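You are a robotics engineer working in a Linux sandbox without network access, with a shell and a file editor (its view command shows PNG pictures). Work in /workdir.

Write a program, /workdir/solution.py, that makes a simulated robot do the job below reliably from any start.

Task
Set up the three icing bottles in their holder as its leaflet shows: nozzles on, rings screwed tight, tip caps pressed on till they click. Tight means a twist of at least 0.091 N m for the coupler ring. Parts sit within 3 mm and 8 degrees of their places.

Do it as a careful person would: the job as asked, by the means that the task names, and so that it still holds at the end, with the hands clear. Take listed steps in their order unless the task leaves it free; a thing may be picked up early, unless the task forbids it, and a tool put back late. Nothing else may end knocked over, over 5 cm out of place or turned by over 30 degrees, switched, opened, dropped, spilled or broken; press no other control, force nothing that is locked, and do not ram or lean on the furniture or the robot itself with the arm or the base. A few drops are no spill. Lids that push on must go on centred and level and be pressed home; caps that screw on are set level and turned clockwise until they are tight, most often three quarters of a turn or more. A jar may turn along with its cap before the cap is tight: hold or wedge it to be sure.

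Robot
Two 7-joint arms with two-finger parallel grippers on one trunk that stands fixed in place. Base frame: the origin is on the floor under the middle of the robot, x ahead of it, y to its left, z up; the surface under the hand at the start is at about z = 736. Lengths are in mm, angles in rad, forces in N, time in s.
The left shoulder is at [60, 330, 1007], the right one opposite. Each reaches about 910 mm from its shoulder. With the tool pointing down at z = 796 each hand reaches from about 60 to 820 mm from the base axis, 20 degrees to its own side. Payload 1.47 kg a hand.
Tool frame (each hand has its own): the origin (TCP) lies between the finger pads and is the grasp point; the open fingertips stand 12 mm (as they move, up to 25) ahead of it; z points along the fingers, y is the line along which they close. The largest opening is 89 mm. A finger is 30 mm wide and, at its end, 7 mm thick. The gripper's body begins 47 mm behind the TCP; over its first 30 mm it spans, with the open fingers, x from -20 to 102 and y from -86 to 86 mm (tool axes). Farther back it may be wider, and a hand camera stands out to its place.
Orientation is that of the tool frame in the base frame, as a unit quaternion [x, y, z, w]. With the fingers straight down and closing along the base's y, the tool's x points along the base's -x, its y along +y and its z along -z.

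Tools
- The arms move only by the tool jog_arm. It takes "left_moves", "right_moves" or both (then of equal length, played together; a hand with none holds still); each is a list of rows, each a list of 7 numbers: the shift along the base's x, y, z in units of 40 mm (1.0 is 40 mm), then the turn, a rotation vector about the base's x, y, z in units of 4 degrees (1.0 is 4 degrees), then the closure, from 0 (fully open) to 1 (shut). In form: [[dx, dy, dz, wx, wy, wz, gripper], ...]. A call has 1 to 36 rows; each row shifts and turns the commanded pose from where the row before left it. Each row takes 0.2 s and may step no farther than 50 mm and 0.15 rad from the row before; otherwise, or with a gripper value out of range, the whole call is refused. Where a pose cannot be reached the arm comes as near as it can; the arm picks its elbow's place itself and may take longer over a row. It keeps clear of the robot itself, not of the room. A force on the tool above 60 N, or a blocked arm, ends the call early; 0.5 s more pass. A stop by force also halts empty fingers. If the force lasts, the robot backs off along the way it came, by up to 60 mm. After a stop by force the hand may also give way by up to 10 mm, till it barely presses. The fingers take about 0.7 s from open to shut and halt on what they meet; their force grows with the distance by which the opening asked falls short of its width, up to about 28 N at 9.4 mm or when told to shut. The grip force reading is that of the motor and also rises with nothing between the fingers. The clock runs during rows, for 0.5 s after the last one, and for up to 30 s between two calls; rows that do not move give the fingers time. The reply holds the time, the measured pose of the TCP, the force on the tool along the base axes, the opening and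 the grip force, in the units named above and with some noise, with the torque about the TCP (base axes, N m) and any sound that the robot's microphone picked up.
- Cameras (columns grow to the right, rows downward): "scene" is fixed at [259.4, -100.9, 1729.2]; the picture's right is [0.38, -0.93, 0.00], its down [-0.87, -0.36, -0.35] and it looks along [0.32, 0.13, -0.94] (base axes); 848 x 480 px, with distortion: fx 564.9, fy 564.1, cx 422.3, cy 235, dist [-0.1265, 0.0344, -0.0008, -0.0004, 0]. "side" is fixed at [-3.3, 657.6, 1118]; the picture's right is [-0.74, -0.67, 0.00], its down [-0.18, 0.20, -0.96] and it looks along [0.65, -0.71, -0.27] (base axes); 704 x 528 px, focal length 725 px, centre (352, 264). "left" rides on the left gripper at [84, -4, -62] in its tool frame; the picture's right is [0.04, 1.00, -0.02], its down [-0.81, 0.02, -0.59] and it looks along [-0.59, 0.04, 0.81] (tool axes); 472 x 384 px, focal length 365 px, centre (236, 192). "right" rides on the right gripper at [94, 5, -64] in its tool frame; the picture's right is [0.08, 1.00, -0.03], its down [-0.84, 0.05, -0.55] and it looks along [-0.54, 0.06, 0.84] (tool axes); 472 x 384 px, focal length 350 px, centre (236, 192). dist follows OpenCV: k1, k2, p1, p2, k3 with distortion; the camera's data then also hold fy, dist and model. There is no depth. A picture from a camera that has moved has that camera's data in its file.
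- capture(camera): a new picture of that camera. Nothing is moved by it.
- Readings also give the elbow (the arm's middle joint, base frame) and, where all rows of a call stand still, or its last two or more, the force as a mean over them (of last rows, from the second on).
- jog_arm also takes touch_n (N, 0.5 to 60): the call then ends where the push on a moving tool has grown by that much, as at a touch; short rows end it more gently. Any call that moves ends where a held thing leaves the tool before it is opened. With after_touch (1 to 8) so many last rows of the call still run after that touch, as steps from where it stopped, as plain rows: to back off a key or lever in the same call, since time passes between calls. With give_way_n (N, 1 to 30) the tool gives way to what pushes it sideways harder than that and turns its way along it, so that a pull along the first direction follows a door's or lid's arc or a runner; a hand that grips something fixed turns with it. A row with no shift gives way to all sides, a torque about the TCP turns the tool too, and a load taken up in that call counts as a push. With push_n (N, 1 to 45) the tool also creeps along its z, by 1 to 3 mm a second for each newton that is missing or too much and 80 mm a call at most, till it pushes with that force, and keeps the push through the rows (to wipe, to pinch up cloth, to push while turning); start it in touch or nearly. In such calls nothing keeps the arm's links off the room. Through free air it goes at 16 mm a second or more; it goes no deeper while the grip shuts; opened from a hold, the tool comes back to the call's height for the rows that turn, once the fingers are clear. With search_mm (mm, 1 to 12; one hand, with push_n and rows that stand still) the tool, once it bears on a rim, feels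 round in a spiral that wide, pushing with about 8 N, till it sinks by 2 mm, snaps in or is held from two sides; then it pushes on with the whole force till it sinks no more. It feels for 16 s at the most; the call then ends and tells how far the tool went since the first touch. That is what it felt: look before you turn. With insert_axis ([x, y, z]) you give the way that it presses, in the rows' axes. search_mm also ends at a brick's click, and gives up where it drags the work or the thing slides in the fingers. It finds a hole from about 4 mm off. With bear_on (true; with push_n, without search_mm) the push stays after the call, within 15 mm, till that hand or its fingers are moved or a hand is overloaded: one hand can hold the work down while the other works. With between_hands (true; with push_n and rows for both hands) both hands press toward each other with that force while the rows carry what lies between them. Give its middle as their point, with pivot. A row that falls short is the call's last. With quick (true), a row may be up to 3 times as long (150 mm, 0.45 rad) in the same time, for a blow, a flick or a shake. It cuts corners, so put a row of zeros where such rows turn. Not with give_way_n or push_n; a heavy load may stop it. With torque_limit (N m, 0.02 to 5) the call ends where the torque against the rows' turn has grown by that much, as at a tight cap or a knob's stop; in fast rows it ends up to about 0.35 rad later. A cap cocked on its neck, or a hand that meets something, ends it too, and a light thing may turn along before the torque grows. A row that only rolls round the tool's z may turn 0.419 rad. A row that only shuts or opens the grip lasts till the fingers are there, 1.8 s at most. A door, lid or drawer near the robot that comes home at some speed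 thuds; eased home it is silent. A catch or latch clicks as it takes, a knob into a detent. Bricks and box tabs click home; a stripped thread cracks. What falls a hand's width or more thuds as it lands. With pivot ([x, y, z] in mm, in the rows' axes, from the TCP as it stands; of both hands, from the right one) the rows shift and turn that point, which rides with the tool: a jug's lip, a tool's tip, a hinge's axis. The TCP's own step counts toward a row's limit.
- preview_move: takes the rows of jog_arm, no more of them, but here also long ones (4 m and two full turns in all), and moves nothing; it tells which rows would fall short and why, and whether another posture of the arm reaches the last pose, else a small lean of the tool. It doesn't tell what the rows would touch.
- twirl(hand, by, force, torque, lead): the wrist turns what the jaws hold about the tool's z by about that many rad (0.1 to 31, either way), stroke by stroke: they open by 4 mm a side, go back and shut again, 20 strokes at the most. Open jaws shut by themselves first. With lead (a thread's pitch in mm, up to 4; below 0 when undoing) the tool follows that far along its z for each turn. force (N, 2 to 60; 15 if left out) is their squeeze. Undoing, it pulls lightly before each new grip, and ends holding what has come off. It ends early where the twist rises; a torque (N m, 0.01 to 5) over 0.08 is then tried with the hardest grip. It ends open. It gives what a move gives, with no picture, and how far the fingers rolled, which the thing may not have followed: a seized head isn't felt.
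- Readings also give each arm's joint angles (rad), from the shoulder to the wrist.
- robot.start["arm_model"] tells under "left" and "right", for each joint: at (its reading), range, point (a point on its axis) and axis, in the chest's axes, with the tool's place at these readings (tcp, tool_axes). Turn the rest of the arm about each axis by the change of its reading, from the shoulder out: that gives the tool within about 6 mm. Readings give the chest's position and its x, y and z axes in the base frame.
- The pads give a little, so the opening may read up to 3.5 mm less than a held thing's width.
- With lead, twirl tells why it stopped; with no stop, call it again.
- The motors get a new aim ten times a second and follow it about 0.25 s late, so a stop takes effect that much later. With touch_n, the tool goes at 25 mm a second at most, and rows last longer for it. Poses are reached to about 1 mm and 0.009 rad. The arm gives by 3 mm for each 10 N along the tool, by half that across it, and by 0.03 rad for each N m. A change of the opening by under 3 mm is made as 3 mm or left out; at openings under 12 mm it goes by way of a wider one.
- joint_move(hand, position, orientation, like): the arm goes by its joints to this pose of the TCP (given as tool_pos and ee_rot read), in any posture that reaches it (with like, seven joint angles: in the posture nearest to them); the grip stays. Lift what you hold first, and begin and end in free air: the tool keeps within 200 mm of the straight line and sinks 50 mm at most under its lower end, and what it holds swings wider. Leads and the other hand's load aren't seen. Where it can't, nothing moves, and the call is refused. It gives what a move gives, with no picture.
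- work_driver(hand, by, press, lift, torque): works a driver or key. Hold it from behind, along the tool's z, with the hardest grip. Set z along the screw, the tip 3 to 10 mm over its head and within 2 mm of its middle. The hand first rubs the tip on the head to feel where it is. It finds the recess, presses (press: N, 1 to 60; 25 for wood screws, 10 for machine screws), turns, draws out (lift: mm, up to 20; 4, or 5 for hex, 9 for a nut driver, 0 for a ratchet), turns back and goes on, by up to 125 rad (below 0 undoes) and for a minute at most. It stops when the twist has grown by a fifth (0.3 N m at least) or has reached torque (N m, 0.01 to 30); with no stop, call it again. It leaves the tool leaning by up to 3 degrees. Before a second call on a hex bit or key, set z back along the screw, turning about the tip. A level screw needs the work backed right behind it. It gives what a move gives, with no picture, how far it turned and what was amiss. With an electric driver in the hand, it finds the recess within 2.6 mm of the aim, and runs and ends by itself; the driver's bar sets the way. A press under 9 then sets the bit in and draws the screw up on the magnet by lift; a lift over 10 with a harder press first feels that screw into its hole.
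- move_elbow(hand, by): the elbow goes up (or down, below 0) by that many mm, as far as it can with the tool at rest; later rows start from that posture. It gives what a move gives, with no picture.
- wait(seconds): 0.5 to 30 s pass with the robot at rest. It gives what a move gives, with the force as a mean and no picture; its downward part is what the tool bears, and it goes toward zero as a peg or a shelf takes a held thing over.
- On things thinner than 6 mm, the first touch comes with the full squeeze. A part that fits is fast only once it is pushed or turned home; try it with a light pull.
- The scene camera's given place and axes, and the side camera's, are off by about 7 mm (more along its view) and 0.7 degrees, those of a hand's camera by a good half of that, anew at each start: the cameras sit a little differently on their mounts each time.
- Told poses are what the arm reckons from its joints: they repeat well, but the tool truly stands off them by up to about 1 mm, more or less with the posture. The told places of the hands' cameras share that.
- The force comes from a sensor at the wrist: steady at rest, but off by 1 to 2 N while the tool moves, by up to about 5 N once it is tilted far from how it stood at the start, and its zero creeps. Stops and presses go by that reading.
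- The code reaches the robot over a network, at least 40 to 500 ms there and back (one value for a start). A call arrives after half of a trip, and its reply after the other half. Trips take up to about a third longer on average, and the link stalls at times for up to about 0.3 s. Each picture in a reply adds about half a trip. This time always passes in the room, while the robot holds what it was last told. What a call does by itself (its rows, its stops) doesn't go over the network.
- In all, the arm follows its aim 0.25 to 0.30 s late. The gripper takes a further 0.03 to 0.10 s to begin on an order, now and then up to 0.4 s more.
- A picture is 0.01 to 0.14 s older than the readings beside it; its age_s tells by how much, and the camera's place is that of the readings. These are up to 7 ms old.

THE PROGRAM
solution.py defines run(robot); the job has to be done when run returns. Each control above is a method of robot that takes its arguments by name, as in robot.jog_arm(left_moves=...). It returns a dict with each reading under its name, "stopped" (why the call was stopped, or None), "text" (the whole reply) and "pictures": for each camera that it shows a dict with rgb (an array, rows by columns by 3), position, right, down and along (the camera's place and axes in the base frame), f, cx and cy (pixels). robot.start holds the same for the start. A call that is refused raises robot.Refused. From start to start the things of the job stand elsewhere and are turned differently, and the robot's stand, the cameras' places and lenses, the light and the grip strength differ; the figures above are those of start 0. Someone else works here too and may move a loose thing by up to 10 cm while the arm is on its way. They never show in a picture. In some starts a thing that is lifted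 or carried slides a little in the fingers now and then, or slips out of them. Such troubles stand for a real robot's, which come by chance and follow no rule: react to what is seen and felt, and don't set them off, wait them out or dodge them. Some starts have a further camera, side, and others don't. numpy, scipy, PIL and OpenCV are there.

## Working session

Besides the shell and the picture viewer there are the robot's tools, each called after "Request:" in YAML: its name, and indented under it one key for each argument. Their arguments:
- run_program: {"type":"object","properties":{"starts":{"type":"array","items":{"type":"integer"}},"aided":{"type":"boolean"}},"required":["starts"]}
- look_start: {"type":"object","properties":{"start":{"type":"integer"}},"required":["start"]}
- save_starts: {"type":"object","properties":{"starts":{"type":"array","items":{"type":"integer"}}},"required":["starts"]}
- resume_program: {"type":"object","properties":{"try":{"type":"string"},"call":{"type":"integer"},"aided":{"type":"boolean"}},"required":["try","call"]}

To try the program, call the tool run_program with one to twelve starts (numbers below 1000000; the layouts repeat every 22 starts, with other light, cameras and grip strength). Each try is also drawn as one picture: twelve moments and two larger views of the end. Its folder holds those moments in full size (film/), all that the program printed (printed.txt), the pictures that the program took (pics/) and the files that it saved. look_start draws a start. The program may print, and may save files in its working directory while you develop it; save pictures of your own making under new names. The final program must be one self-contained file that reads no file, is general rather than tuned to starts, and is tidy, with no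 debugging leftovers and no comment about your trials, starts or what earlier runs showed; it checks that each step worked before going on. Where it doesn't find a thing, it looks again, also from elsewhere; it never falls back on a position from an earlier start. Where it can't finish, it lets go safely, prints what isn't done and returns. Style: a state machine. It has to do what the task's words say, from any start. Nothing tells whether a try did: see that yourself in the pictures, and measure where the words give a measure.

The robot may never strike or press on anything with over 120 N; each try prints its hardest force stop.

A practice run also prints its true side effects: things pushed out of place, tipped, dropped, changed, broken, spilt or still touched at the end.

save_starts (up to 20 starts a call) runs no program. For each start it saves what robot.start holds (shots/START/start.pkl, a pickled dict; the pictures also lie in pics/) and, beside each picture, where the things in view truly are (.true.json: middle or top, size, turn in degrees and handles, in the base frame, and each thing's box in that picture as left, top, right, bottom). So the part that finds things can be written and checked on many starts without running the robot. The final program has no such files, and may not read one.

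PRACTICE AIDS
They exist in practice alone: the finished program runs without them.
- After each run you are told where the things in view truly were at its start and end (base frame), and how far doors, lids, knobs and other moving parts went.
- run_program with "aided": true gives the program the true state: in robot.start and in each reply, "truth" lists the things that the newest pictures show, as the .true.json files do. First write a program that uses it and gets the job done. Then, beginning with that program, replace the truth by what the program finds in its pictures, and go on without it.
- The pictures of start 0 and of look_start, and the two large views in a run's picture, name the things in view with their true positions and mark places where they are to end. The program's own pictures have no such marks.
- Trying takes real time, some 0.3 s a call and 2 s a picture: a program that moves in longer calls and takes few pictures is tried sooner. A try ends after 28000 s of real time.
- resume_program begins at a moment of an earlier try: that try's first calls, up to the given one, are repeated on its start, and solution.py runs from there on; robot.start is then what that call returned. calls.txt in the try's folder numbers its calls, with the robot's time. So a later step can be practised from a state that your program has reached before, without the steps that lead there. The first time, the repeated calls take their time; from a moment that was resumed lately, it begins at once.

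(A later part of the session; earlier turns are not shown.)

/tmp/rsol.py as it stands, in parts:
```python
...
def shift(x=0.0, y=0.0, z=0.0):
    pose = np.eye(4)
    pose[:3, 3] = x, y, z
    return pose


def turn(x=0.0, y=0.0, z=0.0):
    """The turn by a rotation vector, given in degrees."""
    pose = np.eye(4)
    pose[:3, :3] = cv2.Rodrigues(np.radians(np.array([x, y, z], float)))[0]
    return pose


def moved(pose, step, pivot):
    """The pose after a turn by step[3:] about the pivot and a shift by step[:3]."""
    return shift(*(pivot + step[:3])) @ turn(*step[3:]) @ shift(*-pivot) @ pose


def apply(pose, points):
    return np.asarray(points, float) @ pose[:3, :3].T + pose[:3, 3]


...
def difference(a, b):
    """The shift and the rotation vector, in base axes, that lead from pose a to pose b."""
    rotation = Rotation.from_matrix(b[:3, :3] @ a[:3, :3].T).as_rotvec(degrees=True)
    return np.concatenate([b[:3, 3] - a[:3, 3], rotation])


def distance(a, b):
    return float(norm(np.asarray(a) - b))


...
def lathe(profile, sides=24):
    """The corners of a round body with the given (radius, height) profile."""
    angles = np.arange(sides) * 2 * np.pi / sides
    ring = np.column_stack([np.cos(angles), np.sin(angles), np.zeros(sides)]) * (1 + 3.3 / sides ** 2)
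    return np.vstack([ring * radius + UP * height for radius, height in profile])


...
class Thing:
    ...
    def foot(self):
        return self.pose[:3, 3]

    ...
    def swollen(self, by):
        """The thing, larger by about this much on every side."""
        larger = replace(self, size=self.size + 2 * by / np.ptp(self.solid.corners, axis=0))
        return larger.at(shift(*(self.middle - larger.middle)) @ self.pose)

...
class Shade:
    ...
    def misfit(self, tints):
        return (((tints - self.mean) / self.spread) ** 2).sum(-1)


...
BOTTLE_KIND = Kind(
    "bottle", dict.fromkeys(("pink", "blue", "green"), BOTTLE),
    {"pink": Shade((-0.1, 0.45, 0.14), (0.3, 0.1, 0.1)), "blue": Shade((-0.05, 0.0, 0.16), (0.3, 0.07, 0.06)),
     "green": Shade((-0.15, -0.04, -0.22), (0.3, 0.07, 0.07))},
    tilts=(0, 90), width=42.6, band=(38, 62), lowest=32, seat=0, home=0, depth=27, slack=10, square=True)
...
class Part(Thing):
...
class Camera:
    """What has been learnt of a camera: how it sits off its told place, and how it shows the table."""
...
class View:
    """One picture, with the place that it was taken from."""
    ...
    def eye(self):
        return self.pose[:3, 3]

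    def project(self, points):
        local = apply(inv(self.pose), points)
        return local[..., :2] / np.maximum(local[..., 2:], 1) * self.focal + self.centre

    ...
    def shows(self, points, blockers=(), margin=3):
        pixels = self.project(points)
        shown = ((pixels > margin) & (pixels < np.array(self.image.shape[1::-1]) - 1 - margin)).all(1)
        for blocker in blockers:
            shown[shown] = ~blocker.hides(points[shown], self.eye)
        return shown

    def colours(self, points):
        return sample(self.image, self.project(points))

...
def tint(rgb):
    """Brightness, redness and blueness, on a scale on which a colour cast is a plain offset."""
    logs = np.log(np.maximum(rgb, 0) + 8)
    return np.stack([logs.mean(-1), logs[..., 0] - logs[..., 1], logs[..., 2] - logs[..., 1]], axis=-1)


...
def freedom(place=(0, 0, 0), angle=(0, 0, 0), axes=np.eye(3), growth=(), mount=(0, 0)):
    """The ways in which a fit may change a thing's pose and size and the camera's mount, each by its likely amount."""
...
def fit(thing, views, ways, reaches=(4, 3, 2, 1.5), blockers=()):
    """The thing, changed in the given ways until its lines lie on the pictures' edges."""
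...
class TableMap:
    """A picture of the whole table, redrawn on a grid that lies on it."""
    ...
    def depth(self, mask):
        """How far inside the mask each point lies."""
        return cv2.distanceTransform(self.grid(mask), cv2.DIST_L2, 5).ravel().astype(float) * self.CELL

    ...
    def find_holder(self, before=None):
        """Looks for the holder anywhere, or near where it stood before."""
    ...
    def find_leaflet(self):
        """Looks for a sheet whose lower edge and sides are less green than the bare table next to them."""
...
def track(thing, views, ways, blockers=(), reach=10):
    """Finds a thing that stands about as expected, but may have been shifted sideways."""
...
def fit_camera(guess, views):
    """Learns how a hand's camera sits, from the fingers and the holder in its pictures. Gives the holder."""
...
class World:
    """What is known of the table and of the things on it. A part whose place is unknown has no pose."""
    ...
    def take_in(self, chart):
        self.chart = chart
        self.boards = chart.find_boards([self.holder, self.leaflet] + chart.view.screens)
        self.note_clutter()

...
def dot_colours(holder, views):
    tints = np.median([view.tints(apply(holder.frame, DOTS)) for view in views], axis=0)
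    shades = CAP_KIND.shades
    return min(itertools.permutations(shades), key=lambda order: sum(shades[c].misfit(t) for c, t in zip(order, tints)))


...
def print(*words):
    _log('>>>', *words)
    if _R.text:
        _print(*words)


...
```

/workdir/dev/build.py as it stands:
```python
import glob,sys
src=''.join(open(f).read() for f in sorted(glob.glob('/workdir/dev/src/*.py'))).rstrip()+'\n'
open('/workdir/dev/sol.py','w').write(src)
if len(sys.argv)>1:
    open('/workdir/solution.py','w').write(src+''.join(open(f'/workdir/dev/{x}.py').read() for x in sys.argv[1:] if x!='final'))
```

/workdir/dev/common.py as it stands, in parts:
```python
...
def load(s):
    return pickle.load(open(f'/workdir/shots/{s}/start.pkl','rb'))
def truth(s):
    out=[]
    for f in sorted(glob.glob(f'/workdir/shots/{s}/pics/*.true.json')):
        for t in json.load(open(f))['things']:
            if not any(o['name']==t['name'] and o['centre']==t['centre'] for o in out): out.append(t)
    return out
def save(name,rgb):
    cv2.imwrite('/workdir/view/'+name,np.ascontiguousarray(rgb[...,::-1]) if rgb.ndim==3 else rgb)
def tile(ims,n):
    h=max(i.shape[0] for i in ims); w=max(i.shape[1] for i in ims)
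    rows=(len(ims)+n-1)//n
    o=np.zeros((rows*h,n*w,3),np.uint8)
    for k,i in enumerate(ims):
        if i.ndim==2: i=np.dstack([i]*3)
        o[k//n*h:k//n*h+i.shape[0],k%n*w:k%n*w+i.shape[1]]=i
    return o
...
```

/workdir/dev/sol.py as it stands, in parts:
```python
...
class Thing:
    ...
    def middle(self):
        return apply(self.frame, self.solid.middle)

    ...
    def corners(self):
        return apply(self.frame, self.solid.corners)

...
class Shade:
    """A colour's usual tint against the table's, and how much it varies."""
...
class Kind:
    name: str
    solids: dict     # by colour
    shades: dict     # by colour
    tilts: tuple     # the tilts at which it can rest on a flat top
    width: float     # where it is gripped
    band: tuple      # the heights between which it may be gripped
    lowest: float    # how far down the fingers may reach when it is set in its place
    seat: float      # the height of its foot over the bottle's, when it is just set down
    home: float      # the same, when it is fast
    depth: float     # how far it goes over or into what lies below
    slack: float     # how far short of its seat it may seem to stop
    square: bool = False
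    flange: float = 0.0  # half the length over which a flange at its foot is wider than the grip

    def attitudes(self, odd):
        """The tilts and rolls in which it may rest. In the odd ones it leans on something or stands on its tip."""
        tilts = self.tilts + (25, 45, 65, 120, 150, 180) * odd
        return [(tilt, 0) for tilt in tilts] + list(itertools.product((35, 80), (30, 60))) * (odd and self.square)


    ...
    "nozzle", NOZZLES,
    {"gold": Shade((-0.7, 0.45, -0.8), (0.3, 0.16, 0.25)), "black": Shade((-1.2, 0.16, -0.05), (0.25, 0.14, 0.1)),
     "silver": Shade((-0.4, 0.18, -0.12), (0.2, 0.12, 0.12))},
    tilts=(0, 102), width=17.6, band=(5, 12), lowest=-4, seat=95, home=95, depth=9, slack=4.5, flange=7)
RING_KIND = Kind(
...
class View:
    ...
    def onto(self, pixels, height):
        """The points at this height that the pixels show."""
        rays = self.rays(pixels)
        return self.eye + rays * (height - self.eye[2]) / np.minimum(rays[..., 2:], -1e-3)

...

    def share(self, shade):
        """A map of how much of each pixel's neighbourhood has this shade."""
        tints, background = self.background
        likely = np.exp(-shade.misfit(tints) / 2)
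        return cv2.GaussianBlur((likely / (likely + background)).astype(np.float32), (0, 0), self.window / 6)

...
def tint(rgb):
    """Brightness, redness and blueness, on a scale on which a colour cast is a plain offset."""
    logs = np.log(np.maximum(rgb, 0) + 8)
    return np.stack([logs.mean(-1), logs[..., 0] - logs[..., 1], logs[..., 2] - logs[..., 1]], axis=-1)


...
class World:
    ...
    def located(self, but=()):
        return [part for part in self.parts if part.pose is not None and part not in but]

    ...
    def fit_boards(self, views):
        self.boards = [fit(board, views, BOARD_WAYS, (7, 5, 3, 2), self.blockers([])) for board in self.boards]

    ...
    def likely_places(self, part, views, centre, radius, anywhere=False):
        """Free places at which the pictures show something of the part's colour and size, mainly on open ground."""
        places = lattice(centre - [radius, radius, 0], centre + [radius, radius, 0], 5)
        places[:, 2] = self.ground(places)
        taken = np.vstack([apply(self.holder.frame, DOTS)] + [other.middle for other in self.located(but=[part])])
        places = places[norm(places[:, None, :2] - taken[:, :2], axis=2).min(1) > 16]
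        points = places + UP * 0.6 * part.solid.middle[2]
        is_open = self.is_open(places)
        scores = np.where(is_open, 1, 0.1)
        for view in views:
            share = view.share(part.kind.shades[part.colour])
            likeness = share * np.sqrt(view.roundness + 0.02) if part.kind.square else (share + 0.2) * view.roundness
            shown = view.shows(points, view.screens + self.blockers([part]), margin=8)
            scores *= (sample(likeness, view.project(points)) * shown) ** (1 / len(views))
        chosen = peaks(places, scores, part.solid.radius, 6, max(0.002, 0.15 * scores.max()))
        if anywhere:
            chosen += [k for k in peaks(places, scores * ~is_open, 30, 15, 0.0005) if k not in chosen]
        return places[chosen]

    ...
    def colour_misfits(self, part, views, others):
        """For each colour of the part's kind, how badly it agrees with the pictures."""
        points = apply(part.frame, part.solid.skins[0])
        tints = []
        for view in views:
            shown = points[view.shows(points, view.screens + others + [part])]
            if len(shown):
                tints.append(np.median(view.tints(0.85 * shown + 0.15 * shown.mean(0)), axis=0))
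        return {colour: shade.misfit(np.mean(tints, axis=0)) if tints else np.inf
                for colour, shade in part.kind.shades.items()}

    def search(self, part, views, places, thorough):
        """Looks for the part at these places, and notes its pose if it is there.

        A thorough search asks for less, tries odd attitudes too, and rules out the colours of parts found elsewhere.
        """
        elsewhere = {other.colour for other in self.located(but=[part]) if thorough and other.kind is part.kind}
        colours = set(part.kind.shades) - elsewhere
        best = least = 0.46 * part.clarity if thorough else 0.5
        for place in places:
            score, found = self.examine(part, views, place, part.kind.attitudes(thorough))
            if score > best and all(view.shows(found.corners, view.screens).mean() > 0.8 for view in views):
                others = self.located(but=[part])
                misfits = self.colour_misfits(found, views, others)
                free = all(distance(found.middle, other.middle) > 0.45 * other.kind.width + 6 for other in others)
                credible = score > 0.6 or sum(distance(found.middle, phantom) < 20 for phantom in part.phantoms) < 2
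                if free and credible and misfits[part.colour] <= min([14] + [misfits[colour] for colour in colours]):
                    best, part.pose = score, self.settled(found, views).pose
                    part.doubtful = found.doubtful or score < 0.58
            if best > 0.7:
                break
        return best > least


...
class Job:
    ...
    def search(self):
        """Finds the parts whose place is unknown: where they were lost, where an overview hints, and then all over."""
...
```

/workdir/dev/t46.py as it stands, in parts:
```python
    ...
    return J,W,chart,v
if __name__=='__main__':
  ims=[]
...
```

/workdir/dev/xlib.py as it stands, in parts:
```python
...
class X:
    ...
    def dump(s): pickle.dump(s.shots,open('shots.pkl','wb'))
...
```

Request:
save_starts:
  starts: [40,41,42,43,44,45,46,47,48,49,50,51,52,53,54,55,56,57,58,59]

```text
shots/40: start.pkl, pics/000_scene.true.json, pics/000_right.true.json, pics/000_left.true.json, pics/000_side.true.json
shots/41: start.pkl, pics/000_scene.true.json, pics/000_right.true.json, pics/000_left.true.json, pics/000_side.true.json
shots/42: start.pkl, pics/000_scene.true.json, pics/000_right.true.json, pics/000_left.true.json, pics/000_side.true.json
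shots/43: start.pkl, pics/000_scene.true.json, pics/000_right.true.json, pics/000_left.true.json, pics/000_side.true.json
shots/44: start.pkl, pics/000_scene.true.json, pics/000_right.true.json, pics/000_left.true.json, pics/000_side.true.json
shots/45: start.pkl, pics/000_scene.true.json, pics/000_right.true.json, pics/000_left.true.json, pics/000_side.true.json
shots/46: start.pkl, pics/000_scene.true.json, pics/000_right.true.json, pics/000_left.true.json, pics/000_side.true.json
shots/47: start.pkl, pics/000_scene.true.json, pics/000_right.true.json, pics/000_left.true.json, pics/000_side.true.json
shots/48: start.pkl, pics/000_scene.true.json, pics/000_right.true.json, pics/000_left.true.json, pics/000_side.true.json
shots/49: start.pkl, pics/000_scene.true.json, pics/000_right.true.json, pics/000_left.true.json, pics/000_side.true.json
shots/50: start.pkl, pics/000_scene.true.json, pics/000_right.true.json, pics/000_left.true.json, pics/000_side.true.json
shots/51: start.pkl, pics/000_scene.true.json, pics/000_right.true.json, pics/000_left.true.json, pics/000_side.true.json
shots/52: start.pkl, pics/000_scene.true.json, pics/000_right.true.json, pics/000_left.true.json, pics/000_side.true.json
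shots/53: start.pkl, pics/000_scene.true.json, pics/000_right.true.json, pics/000_left.true.json, pics/000_side.true.json
shots/54: start.pkl, pics/000_scene.true.json, pics/000_right.true.json, pics/000_left.true.json, pics/000_side.true.json
shots/55: start.pkl, pics/000_scene.true.json, pics/000_right.true.json, pics/000_left.true.json, pics/000_side.true.json
shots/56: start.pkl, pics/000_scene.true.json, pics/000_right.true.json, pics/000_left.true.json, pics/000_side.true.json
shots/57: start.pkl, pics/000_scene.true.json, pics/000_right.true.json, pics/000_left.true.json, pics/000_side.true.json
shots/58: start.pkl, pics/000_scene.true.json, pics/000_right.true.json, pics/000_left.true.json, pics/000_side.true.json
shots/59: start.pkl, pics/000_scene.true.json, pics/000_right.true.json, pics/000_left.true.json, pics/000_side.true.json
```

Request:
save_starts:
  starts: [60,61,62,63,64,65,66,67,68,69,70,71,72,73,74,75]

```text
shots/60: start.pkl, pics/000_scene.true.json, pics/000_right.true.json, pics/000_left.true.json, pics/000_side.true.json
shots/61: start.pkl, pics/000_scene.true.json, pics/000_right.true.json, pics/000_left.true.json, pics/000_side.true.json
shots/62: start.pkl, pics/000_scene.true.json, pics/000_right.true.json, pics/000_left.true.json, pics/000_side.true.json
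shots/63: start.pkl, pics/000_scene.true.json, pics/000_right.true.json, pics/000_left.true.json, pics/000_side.true.json
shots/64: start.pkl, pics/000_scene.true.json, pics/000_right.true.json, pics/000_left.true.json, pics/000_side.true.json
shots/65: start.pkl, pics/000_scene.true.json, pics/000_right.true.json, pics/000_left.true.json, pics/000_side.true.json
shots/66: start.pkl, pics/000_scene.true.json, pics/000_right.true.json, pics/000_left.true.json, pics/000_side.true.json
shots/67: start.pkl, pics/000_scene.true.json, pics/000_right.true.json, pics/000_left.true.json, pics/000_side.true.json
shots/68: start.pkl, pics/000_scene.true.json, pics/000_right.true.json, pics/000_left.true.json, pics/000_side.true.json
shots/69: start.pkl, pics/000_scene.true.json, pics/000_right.true.json, pics/000_left.true.json, pics/000_side.true.json
shots/70: start.pkl, pics/000_scene.true.json, pics/000_right.true.json, pics/000_left.true.json, pics/000_side.true.json
shots/71: start.pkl, pics/000_scene.true.json, pics/000_right.true.json, pics/000_left.true.json, pics/000_side.true.json
shots/72: start.pkl, pics/000_scene.true.json, pics/000_right.true.json, pics/000_left.true.json, pics/000_side.true.json
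shots/73: start.pkl, pics/000_scene.true.json, pics/000_right.true.json, pics/000_left.true.json, pics/000_side.true.json
shots/74: start.pkl, pics/000_scene.true.json, pics/000_right.true.json, pics/000_left.true.json, pics/000_side.true.json
shots/75: start.pkl, pics/000_scene.true.json, pics/000_right.true.json, pics/000_left.true.json, pics/000_side.true.json
```

```bash
cd /workdir/dev; cat > kcommon.py <<'E'
"""first-search pictures of each start, with the true parts"""
import os,sys,json,glob,pickle,cv2,numpy as np,sol
from common import *
from dataclasses import replace
NAME={'star':'gold','writing':'silver','leaf':'black','coupler':'white'}
def runof(s):
    c=[d for d in sorted(glob.glob(f'/workdir/runs/*_start{s}')) if int(os.path.basename(d)[:3])>=15 and len(glob.glob(d+'/pics/*.png'))>14]
    return c[-1] if c else None
def pic(f):
    p=json.load(open(f[:-4]+'.json')); p['rgb']=cv2.imread(f)[...,::-1]; return p
def files(s):
    F=sorted(glob.glob(runof(s)+'/pics/*.png'),key=lambda f:int(os.path.basename(f).split('_')[0]))
    return [(os.path.basename(f).split('_')[1][:-4],f) for f in F if not os.path.basename(f).startswith('000')]
class Start:
    def __init__(S,s):
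        S.s=s; S.F=files(s); st=load(s); S.cams={c:sol.Camera() for c in('scene','left','right')}; S.rel={}; S.T=truth(s)
        for c in('left','right'):
            tool=sol.shift(*st[c+'_tool_pos']); tool[:3,:3]=sol.Rotation.from_quat(st[c+'_ee_rot']).as_matrix()
            S.rel[c]=sol.inv(sol.View(S.cams[c],st['pictures'][c]).told)@tool
        f=f'cache/k_{s}.pkl'
        if not os.path.exists(f): pickle.dump(S.calibrate(),open(f,'wb'))
        cams,holder,leaflet=pickle.load(open(f,'rb'))
        for c in cams: S.cams[c].mount,S.cams[c].table=cams[c]
        W=S.world=sol.World(sol.Thing(sol.HOLDER,*holder),sol.Thing(sol.LEAFLET,leaflet)); W.take_in(sol.TableMap(S.view(0),W.table))
        S.true=[]
        for t in S.T:
            for k in sol.STACK:
                if t['name'].endswith(k.name):
                    c=t['name'].split()[0]; c=NAME.get(c,c); p=sol.Part(k.solids[c],np.eye(4),W.holder.size,k,c)
                    p.pose=sol.shift(*(t['centre']-p.middle))@sol.turn(z=t.get('turn',t.get('yaw',0)) or 0); S.true.append((p,t.get('tilt',0)))
    def view(S,n):
        c,f=S.F[n]; v=sol.View(S.cams[c],pic(f))
        return v if c=='scene' else sol.View(S.cams[c],pic(f),v.told@S.rel[c],88.8)
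    def first(S,c): return [S.view(n) for n in [n for n,(k,_) in enumerate(S.F) if k==c][:3]]
    def calibrate(S):
        chart=sol.TableMap(S.view(0),736.); h=chart.find_holder()[1]; H=[]
        for c in('right','left'):
            V=S.first(c); g=H[0] if H else sol.track(h,V,sol.ON_FOOT,reach=30)[1]; H.append(sol.fit_camera(g,V))
            bare=chart.points[chart.depth(chart.bare)>30]
            S.cams[c].table=np.median(sol.tint(np.vstack([v.colours(bare[v.shows(bare,v.screens)]) for v in V])),axis=0)
        h=sol.Thing(sol.HOLDER,sol.moved(H[1].pose,sol.difference(H[1].pose,H[0].pose)/2,H[1].foot),(H[0].size+H[1].size)/2)
        sol.fit(h,[chart.view],sol.freedom(mount=(8,.7)),(14,12,9,6,4,3,2))
        chart=sol.TableMap(chart.view,h.foot[2])
        return {c:(k.mount,k.table) for c,k in S.cams.items()},(h.pose,h.size),chart.find_leaflet()[1].pose
E
cat > t51.py <<'E'
from kcommon import *
from multiprocessing import Pool
cv2.setNumThreads(1)
def one(s):
  try:
    S=Start(s); out=[]; W=S.world; ref={}
    for c in('left','right'):
        V=S.first(c); top=sol.apply(W.holder.frame,[[x,y,34.8] for x in(-118,-42,42,118) for y in(-35,-15,5,25,38)])
        ref[c]=dict(wood=np.median(np.vstack([v.colours(top[v.shows(top,v.screens)]) for v in V]),0),dots=np.median([v.colours(sol.apply(W.holder.frame,sol.DOTS)) for v in V],0),order=sol.dot_colours(W.holder,V),table=S.cams[c].table)
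    cnt={}
    for n in range(8,min(len(S.F),26)):
        if S.F[n][0]=='scene': continue
        v=S.view(n)
        for i,(p,tilt) in enumerate(S.true):
            if tilt>5 or cnt.get(i,0)>=4 or not 180<sol.distance(v.eye,p.middle)<520 or v.shows(p.corners,v.screens+[W.holder]).mean()<1: continue
            sc,f=sol.track(p,[v],sol.ON_FOOT,reach=4)
            if sc<.55: continue
            cnt[i]=cnt.get(i,0)+1
            P=sol.apply(f.frame,f.solid.skins[0]); P=P[v.shows(P,v.screens+[f])]
            ring=sol.lathe([(f.solid.radius+3,0)],24)+f.foot; ring=ring[v.shows(ring,v.screens+[f.swollen(2)])]
            q=v.project(f.middle)
            out.append(dict(s=s,n=n,cam=S.F[n][0],i=i,kind=p.kind.name,colour=p.colour,rgbs=v.colours(.85*P+.15*P.mean(0)),back=np.median(v.colours(ring),0),board=f.foot[2]-W.table>4,sc=sc,crop=cv2.getRectSubPix(v.image,(44,44),(float(q[0]),float(q[1]))).astype(np.uint8),**ref[S.F[n][0]]))
    return out
  except Exception as e: print(s,repr(e)); return []
if __name__=='__main__':
    print(truth(73)[2])
    D=sum(Pool(2).map(one,[s for s in range(76) if runof(s)],1),[]); pickle.dump(D,open('cache/colours.pkl','wb')); print(len(D),len({d['s'] for d in D}))
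E
export OMP_NUM_THREADS=1 OPENBLAS_NUM_THREADS=1; time python3 t51.py
```

```text
{'name': 'star nozzle', 'centre': [764.0, -164.0, 763.0], 'size': [21.0, 21.0, 31.0], 'yaw': 25.0, 'tilt': 0, 'foot_top_z': [747.0, 779.0], 'box': [0, 270, 9, 284]}
2169 67
real	2m44.950s
user	5m16.997s
sys	0m1.832s
```

```bash
cd /workdir/dev; cat > t52.py <<'E'
from kcommon import *
D=pickle.load(open('cache/colours.pkl','rb'))
def plot(pts,xr,yr,label,size=420):
    im=np.full((size,size,3),255,np.uint8)
    X=lambda x:int((x-xr[0])/(xr[1]-xr[0])*size); Y=lambda y:int(size-(y-yr[0])/(yr[1]-yr[0])*size)
    for r,F,h in((xr,X,0),(yr,Y,1)):
        st=min(s for s in(.02,.05,.1,.2,.5,1,5,10,20,50) if (r[1]-r[0])/s<12)
        for g in np.arange(np.ceil(r[0]/st)*st,r[1],st):
            a=F(g); cv2.line(im,(0,a) if h else (a,0),(size,a) if h else (a,size),(225,)*3); cv2.putText(im,f'{g:.2g}' if abs(g)>1e-6 else '0',(2,a) if h else (a,size-3),0,.33,(0,0,0))
    for x,y,c,b in pts: cv2.circle(im,(X(x),Y(y)),3 if b else 2,c,1 if b else -1)
    cv2.putText(im,label,(30,14),0,.45,(0,0,0)); return im
C={'gold':(230,150,0),'silver':(0,120,255),'black':(0,0,0),'pink':(255,0,150),'blue':(0,0,255),'green':(0,160,0),'white':(130,130,130)}
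if __name__=='__main__':
    for d in D: d['t']=np.median(sol.tint(d['rgbs']),0)-d['table']; d['b']=sol.tint(d['back'])-d['table']; d['w']=sol.tint(d['wood'])-d['table']
    N=[d for d in D if d['kind']=='nozzle']
    P=lambda f:[(*f(d),C[d['colour']],d['board']) for d in N]
    ims=[plot(P(lambda d:d['t'][[1,2]]),(-.2,.9),(-2.5,.4),'red vs blue (rings: on board)'),plot(P(lambda d:d['t'][[0,2]]),(-2,.3),(-2.5,.4),'bright vs blue'),
      plot(P(lambda d:(d['t']-d['b'])[[1,2]]),(-.6,.6),(-2.3,.6),'against ground: red vs blue'),plot(P(lambda d:(d['t']-d['b'])[[0,2]]),(-2,.3),(-2.3,.6),'against ground: bright vs blue'),
      plot(P(lambda d:(d['w'][1],d['t'][2])),(.2,1),(-2.5,.4),'holder redness vs blue'),plot(P(lambda d:(d['table'][2],d['t'][2])),(-.4,.2),(-2.5,.4),'table blue vs blue')]
    save('a.png',tile(ims,3))
    for k in sol.STACK:
        for c in k.shades:
            G=[d for d in D if d['kind']==k.name and d['colour']==c]; T=np.array([d['t'] for d in G]); m=k.shades[c].misfit(T)
            o=np.min([k.shades[x].misfit(T) for x in k.shades if x!=c]+[np.full(len(T),99)],0)
            print(k.name,c,len(G),'mean',T.mean(0),'sd',T.std(0),'worst',[(G[i]['s'],round(m[i],1)) for i in np.argsort(-m)[:4]].__repr__().replace('np.float64',''),'margin',[(G[i]['s'],round((o-m)[i],1)) for i in np.argsort(o-m)[:5]].__repr__().replace('np.float64',''))
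E
python3 t52.py
```

```text
bottle pink 191 mean [-0.22  0.45  0.09] sd [0.19 0.08 0.08] worst [(69, (10.9)), (69, (10.5)), (69, (8.3)), (46, (8.1))] margin [(29, (1.6)), (51, (8.8)), (16, (12.0)), (29, (12.1)), (38, (15.7))]
bottle blue 188 mean [-0.2   0.03  0.15] sd [0.2  0.07 0.05] worst [(69, (14.8)), (48, (10.2)), (18, (7.4)), (70, (7.1))] margin [(69, (-3.1)), (48, (-2.8)), (70, (2.7)), (59, (2.7)), (34, (3.9))]
bottle green 177 mean [-0.3  -0.05 -0.23] sd [0.19 0.07 0.07] worst [(63, (12.8)), (63, (12.5)), (52, (10.7)), (30, (8.1))] margin [(29, (10.3)), (30, (12.1)), (54, (12.9)), (20, (15.4)), (29, (17.4))]
nozzle gold 161 mean [-0.75  0.42 -0.85] sd [0.14 0.14 0.29] worst [(69, (18.6)), (73, (18.4)), (73, (17.7)), (22, (17.6))] margin [(56, (-1.4)), (9, (1.9)), (12, (4.5)), (13, (7.1)), (9, (7.8))]
nozzle black 190 mean [-1.19  0.19 -0.06] sd [0.13 0.1  0.07] worst [(69, (6.7)), (69, (6.1)), (44, (4.8)), (22, (4.6))] margin [(69, (1.0)), (69, (1.9)), (30, (2.4)), (74, (2.8)), (22, (3.5))]
nozzle silver 186 mean [-0.43  0.22 -0.12] sd [0.11 0.11 0.09] worst [(73, (7.0)), (73, (6.1)), (73, (6.0)), (73, (5.5))] margin [(73, (-3.3)), (73, (-2.0)), (73, (-1.9)), (17, (-0.3)), (34, (-0.2))]
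ring white 534 mean [0.   0.15 0.03] sd [0.21 0.04 0.04] worst [(23, (12.1)), (23, (11.4)), (48, (8.8)), (48, (8.0))] margin [(23, (86.9)), (23, (87.6)), (48, (90.2)), (48, (91.0)), (23, (91.9))]
cap pink 184 mean [-0.46  0.83  0.33] sd [0.16 0.09 0.12] worst [(54, (4.6)), (34, (4.2)), (34, (4.2)), (34, (3.9))] margin [(17, (42.4)), (23, (43.8)), (33, (46.0)), (5, (47.3)), (0, (48.8))]
cap blue 180 mean [-0.58 -0.21  0.45] sd [0.15 0.08 0.06] worst [(66, (4.2)), (44, (3.7)), (56, (3.6)), (69, (3.2))] margin [(44, (23.2)), (66, (24.3)), (23, (24.8)), (22, (25.3)), (0, (27.2))]
cap green 178 mean [-0.75 -0.45 -0.48] sd [0.16 0.12 0.11] worst [(16, (5.1)), (18, (4.4)), (22, (4.1)), (73, (3.9))] margin [(22, (37.4)), (23, (39.6)), (0, (41.4)), (44, (42.9)), (21, (44.2))]
```

View /workdir/view/a.png

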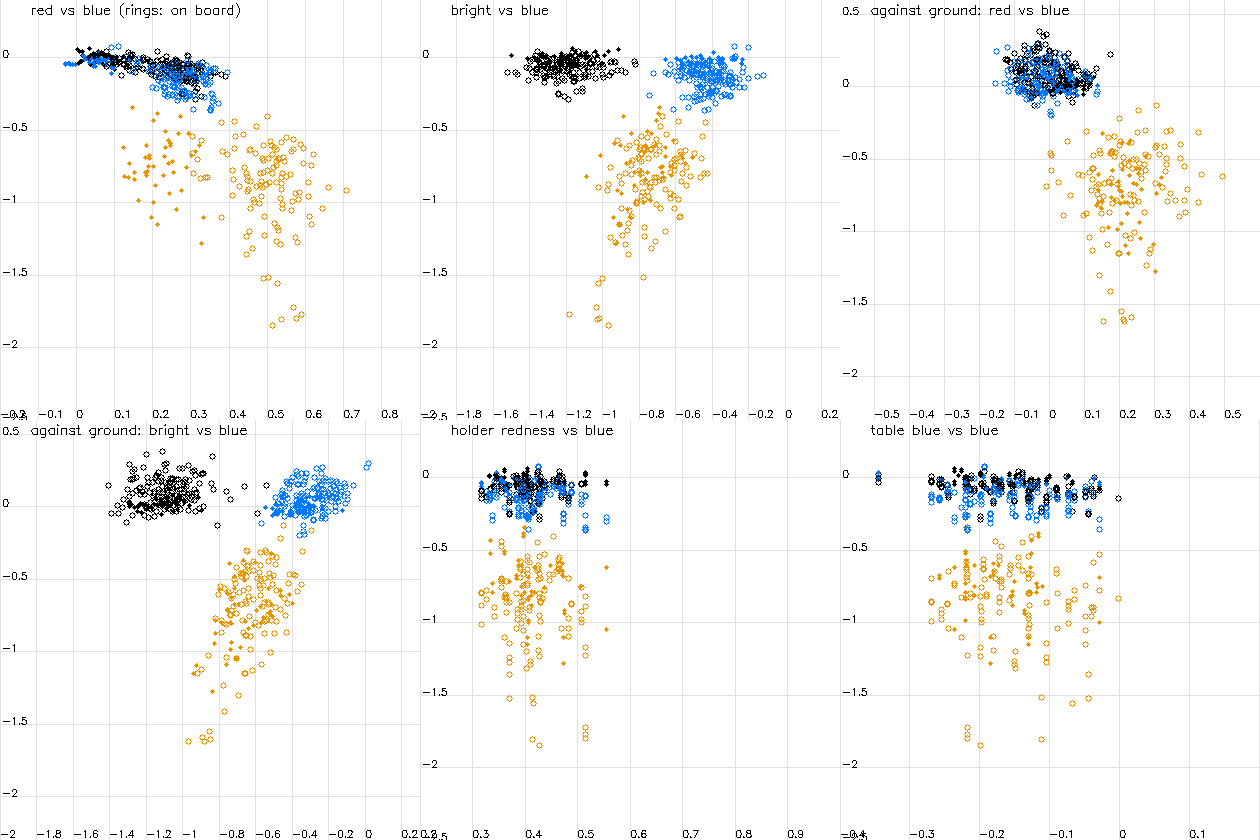

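```bash
cd /workdir/dev; cat > t53.py <<'E'
from t52 import *
N=[d for d in D if d['kind']=='nozzle']
def tint(rgb,fl=0.):
    rgb=np.maximum(rgb,fl*rgb.max(-1,keepdims=True)); return sol.tint(rgb)
y=np.array([d['colour'] for d in N]); S=np.array([d['s'] for d in N])
B=np.array([tint(d['back'])-d['table'] for d in N])
def report(name,f):
    g,s=np.sort(f[y=='gold']),np.sort(f[y=='silver'])
    within=sorted((round(float(f[(y=='gold')&(S==k)].min()-f[(y=='silver')&(S==k)].max()),2),int(k)) for k in set(S[y=='gold'])&set(S[y=='silver']))
    print(name,'gold low',g[:5],'med',np.median(g).round(2),'| silver high',s[-5:],'med',np.median(s).round(2),'sd',s.std().round(3),'gap/sd',((g[:8].mean()-s[-8:].mean())/s.std()).round(1),within[:2])
for q in(50,65,80,90):
  for r in(0,.5,1):
    T=np.array([np.percentile((tint(d['rgbs'])-d['table'])@[0,r,-1],q) for d in N])
    for mir in(.75,):
        report(f'q{q} r{r} m{mir}',T-mir*B@[0,r,-1])
T=np.array([np.median(tint(d['rgbs']),0)-d['table'] for d in N])
for c in('gold','silver','black'):
    X=np.c_[B[y==c],np.ones((y==c).sum())]; w=np.linalg.lstsq(X,T[y==c],rcond=None)[0]; print(c,w.T.round(2).tolist(),(T[y==c]-X@w).std(0))
f=(T-.75*B)@[0,.5,-1]
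o=[i for i in np.argsort(f) if y[i]=='gold'][:10]+[i for i in np.argsort(-f) if y[i]=='silver'][:10]+[i for i in np.argsort(-T[:,0]) if y[i]=='black'][:10]+[i for i in np.argsort(T[:,0]) if y[i]=='silver'][:10]
ims=[]
for i in o:
    im=cv2.resize(N[i]['crop'],None,fx=2.8,fy=2.8,interpolation=cv2.INTER_CUBIC); cv2.putText(im,f"{N[i]['s']} {f[i]:.2f} {T[i,0]:.2f}",(1,11),0,.4,(255,255,255)); ims.append(im)
save('a.png',tile(ims,10))
E
python3 t53.py
```

```text
q50 r0 m0.75 gold low [0.21 0.22 0.27 0.33 0.34] med 0.7 | silver high [0.16 0.16 0.21 0.23 0.24] med -0.0 sd 0.078 gap/sd 1.8 [(0.17, 57), (0.2, 45)]
q50 r0.5 m0.75 gold low [0.37 0.38 0.4  0.41 0.42] med 0.82 | silver high [0.19 0.22 0.26 0.28 0.28] med 0.02 sd 0.082 gap/sd 2.7 [(0.24, 57), (0.34, 35)]
q50 r1 m0.75 gold low [0.49 0.51 0.52 0.54 0.56] med 0.94 | silver high [0.21 0.27 0.31 0.33 0.33] med 0.04 sd 0.092 gap/sd 3.2 [(0.33, 57), (0.4, 56)]
q65 r0 m0.75 gold low [0.24 0.29 0.3  0.36 0.36] med 0.8 | silver high [0.19 0.22 0.25 0.26 0.27] med 0.02 sd 0.079 gap/sd 1.8 [(0.16, 57), (0.25, 35)]
q65 r0.5 m0.75 gold low [0.4  0.42 0.44 0.45 0.48] med 0.93 | silver high [0.25 0.25 0.3  0.31 0.31] med 0.06 sd 0.085 gap/sd 2.7 [(0.17, 57), (0.28, 35)]
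q65 r1 m0.75 gold low [0.52 0.54 0.56 0.57 0.61] med 1.08 | silver high [0.31 0.35 0.36 0.36 0.36] med 0.1 sd 0.098 gap/sd 2.8 [(0.2, 57), (0.31, 35)]
q80 r0 m0.75 gold low [0.27 0.32 0.33 0.38 0.39] med 0.9 | silver high [0.21 0.27 0.28 0.28 0.29] med 0.05 sd 0.082 gap/sd 1.8 [(0.16, 57), (0.25, 35)]
q80 r0.5 m0.75 gold low [0.44 0.46 0.47 0.47 0.53] med 1.05 | silver high [0.3  0.32 0.34 0.34 0.34] med 0.11 sd 0.091 gap/sd 2.4 [(0.17, 57), (0.26, 35)]
q80 r1 m0.75 gold low [0.56 0.57 0.6  0.61 0.68] med 1.19 | silver high [0.39 0.4  0.4  0.4  0.43] med 0.15 sd 0.109 gap/sd 2.3 [(0.18, 57), (0.27, 35)]
q90 r0 m0.75 gold low [0.29 0.34 0.35 0.4  0.41] med 0.96 | silver high [0.27 0.3  0.3  0.31 0.31] med 0.07 sd 0.085 gap/sd 1.6 [(0.17, 57), (0.24, 45)]
q90 r0.5 m0.75 gold low [0.46 0.49 0.49 0.51 0.56] med 1.13 | silver high [0.34 0.36 0.36 0.36 0.39] med 0.13 sd 0.097 gap/sd 2.1 [(0.18, 57), (0.26, 35)]
q90 r1 m0.75 gold low [0.59 0.6  0.63 0.64 0.73] med 1.3 | silver high [0.44 0.45 0.46 0.47 0.51] med 0.19 sd 0.12 gap/sd 1.9 [(0.19, 57), (0.26, 35)]
gold [[0.6, 0.02, -0.04, -0.69], [-0.12, 0.6, -0.44, 0.22], [-0.12, -0.66, -0.02, -0.73]] [0.12 0.07 0.27]
silver [[0.51, -0.0, -0.15, -0.39], [-0.03, 0.66, -0.11, 0.05], [-0.15, -0.27, 0.31, -0.02]] [0.09 0.05 0.06]
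black [[0.41, 0.0, 0.02, -1.15], [0.0, 0.58, -0.13, 0.07], [-0.09, -0.23, 0.12, -0.01]] [0.12 0.04 0.05]
```

View /workdir/view/a.png

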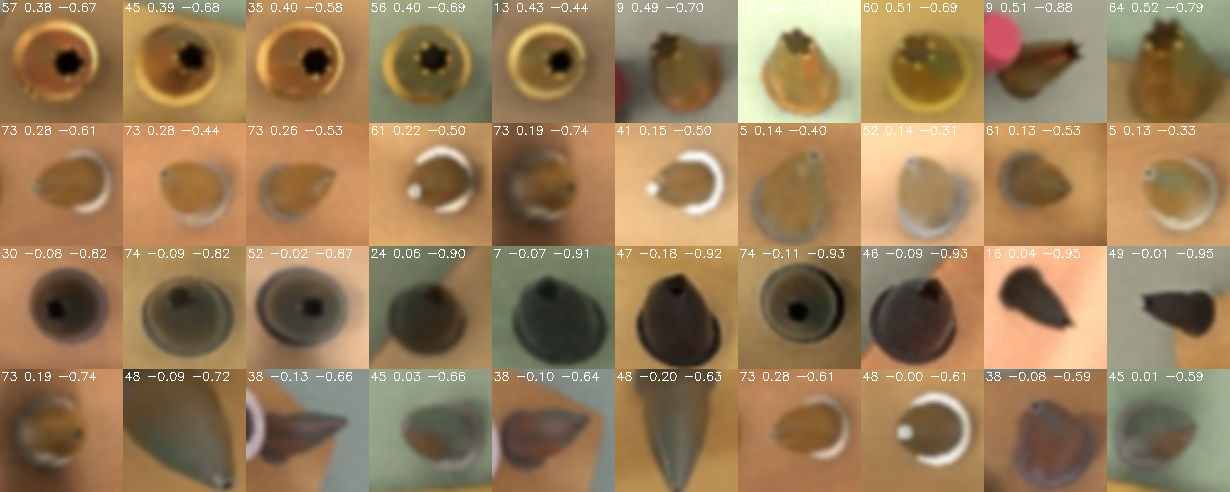

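```bash
cd /workdir/dev; cat > t54.py <<'E'
from t52 import *
def tint(rgb,fl=.16):
    rgb=np.maximum(rgb,fl*rgb.max(-1,keepdims=True)); return sol.tint(rgb)
for d in D: d['t']=np.median(tint(d['rgbs']),0)-d['table']; d['b']=tint(d['back'])-d['table']
for k in sol.STACK:
    for c in k.shades:
        G=[d for d in D if d['kind']==k.name and d['colour']==c]; T=np.array([d['t'] for d in G]); B=np.array([d['b'] for d in G])
        g=np.array([np.polyfit(B[:,i],T[:,i],1)[0] for i in range(3)]); gl={'nozzle':.6,'bottle':.25}.get(k.name,.15); R=T-gl*B
        print(k.name,c,'gloss',g,'mean',R.mean(0),'sd',T.std(0),'->',R.std(0),'min',R.min(0),'max',R.max(0))
B=[d for d in D if d['kind']=='bottle']; sh=sol.BOTTLE_KIND.shades
mg=lambda d:min(sh[x].misfit(d['t']) for x in sh if x!=d['colour'])-sh[d['colour']].misfit(d['t'])
ims=[]
for d in sorted(B,key=mg)[:5]+sorted(B,key=lambda d:-sh[d['colour']].misfit(d['t']))[:5]:
    im=cv2.resize(d['crop'],None,fx=2.8,fy=2.8); cv2.putText(im,f"{d['s']} {d['colour']} {mg(d):.1f}",(1,11),0,.4,(255,255,255)); ims.append(im); print(d['s'],d['colour'],d['t'],d['b'],d['table'])
save('a.png',tile(ims,10))
E
python3 t54.py; grep -n "tint(" src/*.py | cut -c1-150
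```

```text
bottle pink gloss [0.68 0.26 0.15] mean [-0.19  0.4   0.12] sd [0.19 0.08 0.08] -> [0.17 0.07 0.08] min [-0.63  0.18 -0.12] max [0.33 0.57 0.34]
bottle blue gloss [0.79 0.39 0.11] mean [-0.17 -0.02  0.18] sd [0.2  0.07 0.05] -> [0.19 0.06 0.05] min [-0.54 -0.17  0.03] max [0.39 0.11 0.32]
bottle green gloss [0.86 0.42 0.35] mean [-0.28 -0.08 -0.21] sd [0.19 0.07 0.07] -> [0.17 0.05 0.06] min [-0.65 -0.18 -0.41] max [ 0.28  0.16 -0.06]
nozzle gold gloss [0.57 0.82 0.26] mean [-0.64  0.3  -0.68] sd [0.13 0.14 0.16] -> [0.11 0.09 0.16] min [-0.91  0.12 -1.07] max [-0.38  0.54 -0.26]
nozzle black gloss [0.41 0.65 0.31] mean [-1.13  0.08  0.03] sd [0.13 0.1  0.07] -> [0.13 0.04 0.06] min [-1.43 -0.01 -0.17] max [-0.7   0.21  0.21]
nozzle silver gloss [0.47 0.73 0.49] mean [-0.36  0.08 -0.02] sd [0.11 0.11 0.09] -> [0.09 0.05 0.07] min [-0.59 -0.03 -0.26] max [-0.08  0.21  0.21]
ring white gloss [0.58 0.21 0.11] mean [0.04 0.11 0.05] sd [0.21 0.04 0.04] -> [0.2  0.03 0.04] min [-0.44  0.01 -0.09] max [0.56 0.23 0.21]
cap pink gloss [0.58 0.12 0.32] mean [-0.43  0.79  0.36] sd [0.16 0.09 0.12] -> [0.15 0.09 0.12] min [-0.84  0.54  0.08] max [-0.    1.02  0.63]
cap blue gloss [0.35 0.36 0.03] mean [-0.56 -0.24  0.48] sd [0.15 0.08 0.06] -> [0.14 0.07 0.06] min [-0.85 -0.42  0.36] max [-0.14 -0.07  0.63]
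cap green gloss [0.59 0.52 0.3 ] mean [-0.73 -0.48 -0.46] sd [0.16 0.12 0.11] -> [0.15 0.1  0.1 ] min [-1.1  -0.72 -0.71] max [-0.16 -0.22 -0.23]
69 blue [-0.38  0.16 -0.01] [-0.07  0.35 -0.18] [ 5.03 -0.1  -0.22]
48 blue [-0.32  0.19  0.08] [-0.27  0.44 -0.21] [ 4.99 -0.15 -0.23]
29 pink [-0.12  0.19  0.1 ] [-0.1   0.03 -0.11] [ 4.83 -0.08 -0.2 ]
70 blue [-0.18  0.15  0.07] [-0.16  0.27 -0.23] [ 5.05 -0.06 -0.17]
59 blue [-0.3   0.16  0.14] [-0.1   0.27 -0.2 ] [ 5.03  0.01 -0.22]
69 blue [-0.38  0.16 -0.01] [-0.07  0.35 -0.18] [ 5.03 -0.1  -0.22]
63 green [-0.23  0.03 -0.46] [-0.03  0.43 -0.19] [ 4.97 -0.01 -0.07]
63 green [-0.33 -0.01 -0.46] [ 0.08  0.43 -0.21] [ 4.97 -0.01 -0.07]
69 pink [-0.36  0.52 -0.17] [-0.13  0.36 -0.26] [ 5.03 -0.1  -0.22]
52 green [-0.27  0.09 -0.41] [-0.14  0.11 -0.08] [ 5.18 -0.15 -0.02]
src/30_views.py:67:        return tint(self.colours(points)) - self.camera.table
src/30_views.py:119:        tints = tint(self.image) - self.camera.table
src/30_views.py:169:def tint(rgb):
src/40_finding.py:28:        view.camera.table = np.median(tint(view.colours(within_reach)), axis=0)
src/47_leaflet.py:15:    paper = np.median(tint(view.colours(apply(sheet, lattice([-80, 105, 0], [45, 140, 0], 3)))), axis=0)
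src/47_leaflet.py:18:        tints = tint(view.colours(apply(sheet, shifts[:, None] + spot + COLUMNS))) - paper
src/70_job.py:112:            hand.camera.table = np.median(tint(colours), axis=0)
```

View /workdir/view/a.png

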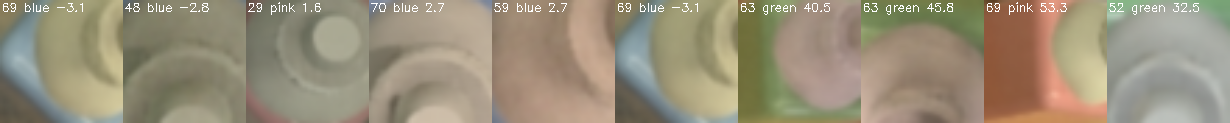

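```bash
cd /workdir/dev; cp sol.py sol_old.py; cat > /tmp/e.py <<'E'
import sys; sys.path.insert(0,'/workdir/dev'); import ed
ed.sub('25',
'''    flange: float = 0.0  # half the length over which a flange at its foot is wider than the grip
''','''    flange: float = 0.0  # half the length over which a flange at its foot is wider than the grip
    gloss: float = 0.0   # how much of the tint of its surroundings it mirrors
''',
'''    {"gold": Shade((-0.7, 0.45, -0.8), (0.3, 0.16, 0.25)), "black": Shade((-1.2, 0.16, -0.05), (0.25, 0.14, 0.1)),
     "silver": Shade((-0.4, 0.18, -0.12), (0.2, 0.12, 0.12))},
    tilts=(0, 102), width=17.6, band=(5, 12), lowest=-4, seat=95, home=95, depth=9, slack=4.5, flange=7)''',
'''    {"gold": Shade((-0.62, 0.3, -0.66), (0.27, 0.13, 0.2)), "black": Shade((-1.13, 0.08, 0.03), (0.27, 0.11, 0.11)),
     "silver": Shade((-0.34, 0.07, -0.03), (0.2, 0.1, 0.13))},
    tilts=(0, 102), width=17.6, band=(5, 12), lowest=-4, seat=95, home=95, depth=9, slack=4.5, flange=7, gloss=0.6)''')
ed.sub('30',
'''    def share(self, shade):
        """A map of how much of each pixel's neighbourhood has this shade."""
        tints, background = self.background
        likely = np.exp(-shade.misfit(tints) / 2)
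''','''    def share(self, part):
        """A map of how much of each pixel's neighbourhood has the part's colour."""
        tints, background = self.background
        mirrored = part.kind.gloss * cv2.blur(tints, (2 * self.window,) * 2)
        likely = np.exp(-part.kind.shades[part.colour].misfit(tints - mirrored) / 2)
''',
'''    logs = np.log(np.maximum(rgb, 0) + 8)
''','''    floor = 0.16 * rgb.max(-1, keepdims=True, initial=0)  # a vivid camera cuts a weak channel off
    logs = np.log(np.maximum(rgb, floor) + 8)
''')
ed.sub('45',
'view.share(part.kind.shades[part.colour])','view.share(part)',
'''        points = apply(part.frame, part.solid.skins[0])
        tints = []
''','''        points = apply(part.frame, part.solid.skins[0])
        around = lathe([(part.solid.radius + 3, part.corners[:, 2].min())]) + part.middle * [1, 1, 0]
        tints = []
''',
'''                tints.append(np.median(view.tints(0.85 * shown + 0.15 * shown.mean(0)), axis=0))
''','''                mirrored = part.kind.gloss * np.median(view.tints(around), axis=0)
                tints.append(np.median(view.tints(0.85 * shown + 0.15 * shown.mean(0)), axis=0) - mirrored)
''',
'''        A thorough search asks for less, tries odd attitudes too, and rules out the colours of parts found elsewhere.
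        """
        elsewhere = {other.colour for other in self.located(but=[part]) if thorough and other.kind is part.kind}
        colours = set(part.kind.shades) - elsewhere
''','''        Its colour must fit clearly better than those of like parts that have not been found yet.
        A thorough search asks for less, tries odd attitudes too, and rules out the colours of parts found elsewhere.
        """
        others = self.located(but=[part])
        leads = dict.fromkeys(part.kind.shades, 0 if thorough else 4)
        leads.update({other.colour: -np.inf if thorough else 0 for other in others if other.kind is part.kind})
        del leads[part.colour]
''',
'''                others = self.located(but=[part])
                misfits = self.colour_misfits(found, views, others)
''','''                misfits = self.colour_misfits(found, views, others)
                allowed = min([14] + [misfits[colour] - lead for colour, lead in leads.items()])
''',
'misfits[part.colour] <= min([14] + [misfits[colour] for colour in colours]):','misfits[part.colour] <= allowed:')
E
python3 /tmp/e.py && python3 build.py && awk 'length>120' sol.py
cat > t55.py <<'E'
import sys
if sys.argv[1]=='old': import sol_old; sys.modules['sol']=sol_old
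from kcommon import *
from multiprocessing import Pool
cv2.setNumThreads(1)
def pairs(S,upto=24):
    n=8
    while n<min(len(S.F),upto)-1:
        if S.F[n][0]==S.F[n+1][0]!='scene':
            V=[S.view(n),S.view(n+1)]; c=[v.onto(v.centre,S.world.table+15) for v in V]
            if sol.distance(*c)<40 and sol.distance(V[0].eye,V[1].eye)>150 and min(sol.distance(v.eye,c[0]) for v in V)>290: yield n,V,np.append(np.mean(c,0)[:2],S.world.table); n+=1
            elif sol.distance(V[1].eye,c[1])<150: return
        n+=1
def one(s):
    S=Start(s); W=S.world; out=[]
    W.parts=[sol.Part(k.solids[c],None,W.holder.size,k,c) for k in(sol.BOTTLE_KIND,sol.CAP_KIND,sol.RING_KIND,sol.NOZZLE_KIND) for c in (sorted(k.shades)*3)[:3]]
    err=lambda p,x:min([sol.distance(t.middle[:2],x[:2]) for t,_ in S.true if t.kind is p.kind and t.colour==p.colour]+[999])
    v=S.view(0)
    for p in W.parts[-3:]:
        e=[err(p,x) for x in W.likely_places(p,[v],W.holder.foot,650)]; out.append(('hint',s,str(p),next((i for i,x in enumerate(e) if x<22),9)))
    cm=W.colour_misfits; last=[]
    W.colour_misfits=lambda f,*a:last.append((f,cm(f,*a))) or last[-1][1]
    for n,V,c in pairs(S):
        W.fit_boards(V)
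        for p in W.parts:
            if p.pose is None and W.search(p,V,W.likely_places(p,V,c,220),False):
                m=min(last[::-1],key=lambda x:(x[0].colour!=p.colour,sol.distance(x[0].middle,p.middle)>6))[1]
                out.append(('found',s,str(p),round(err(p,p.middle)),round(float(m[p.colour]),1),round(float(min([x for k,x in m.items() if k!=p.colour]+[99])-m[p.colour]),1)))
    out+=[('miss',s,str(p)) for p in W.parts if p.pose is None]
    return out
if __name__=='__main__':
    R=sum(Pool(2).map(one,[int(a) for a in sys.argv[2:]] or [s for s in range(76) if runof(s)],1),[])
    for c in('gold','silver','black'): print('hint ranks',c,np.bincount([r[3] for r in R if r[0]=='hint' and c in r[2]]))
    print('miss',[r[1:] for r in R if r[0]=='miss']); print('wrong',[r[1:] for r in R if r[0]=='found' and 8<r[3]<999])
    for name in sorted({r[2] for r in R}):
        F=[r for r in R if r[0]=='found' and r[2]==name]; print(name,len(F),'misfit',[(r[1],r[4]) for r in sorted(F,key=lambda r:-r[4])[:3]],'lead',[(r[1],r[5]) for r in sorted(F,key=lambda r:r[5])[:4]])
E
export OMP_NUM_THREADS=1 OPENBLAS_NUM_THREADS=1; (python3 t55.py new > /tmp/new.txt 2>&1; python3 t55.py old > /tmp/old.txt 2>&1); cat /tmp/new.txt; echo OLD; head -5 /tmp/old.txt; grep nozzle /tmp/old.txt | tail -3
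```

```text
Still running in the background as job /tmp/bash_jobs.1000/d9b6b6d624ed (pid 16175).
```

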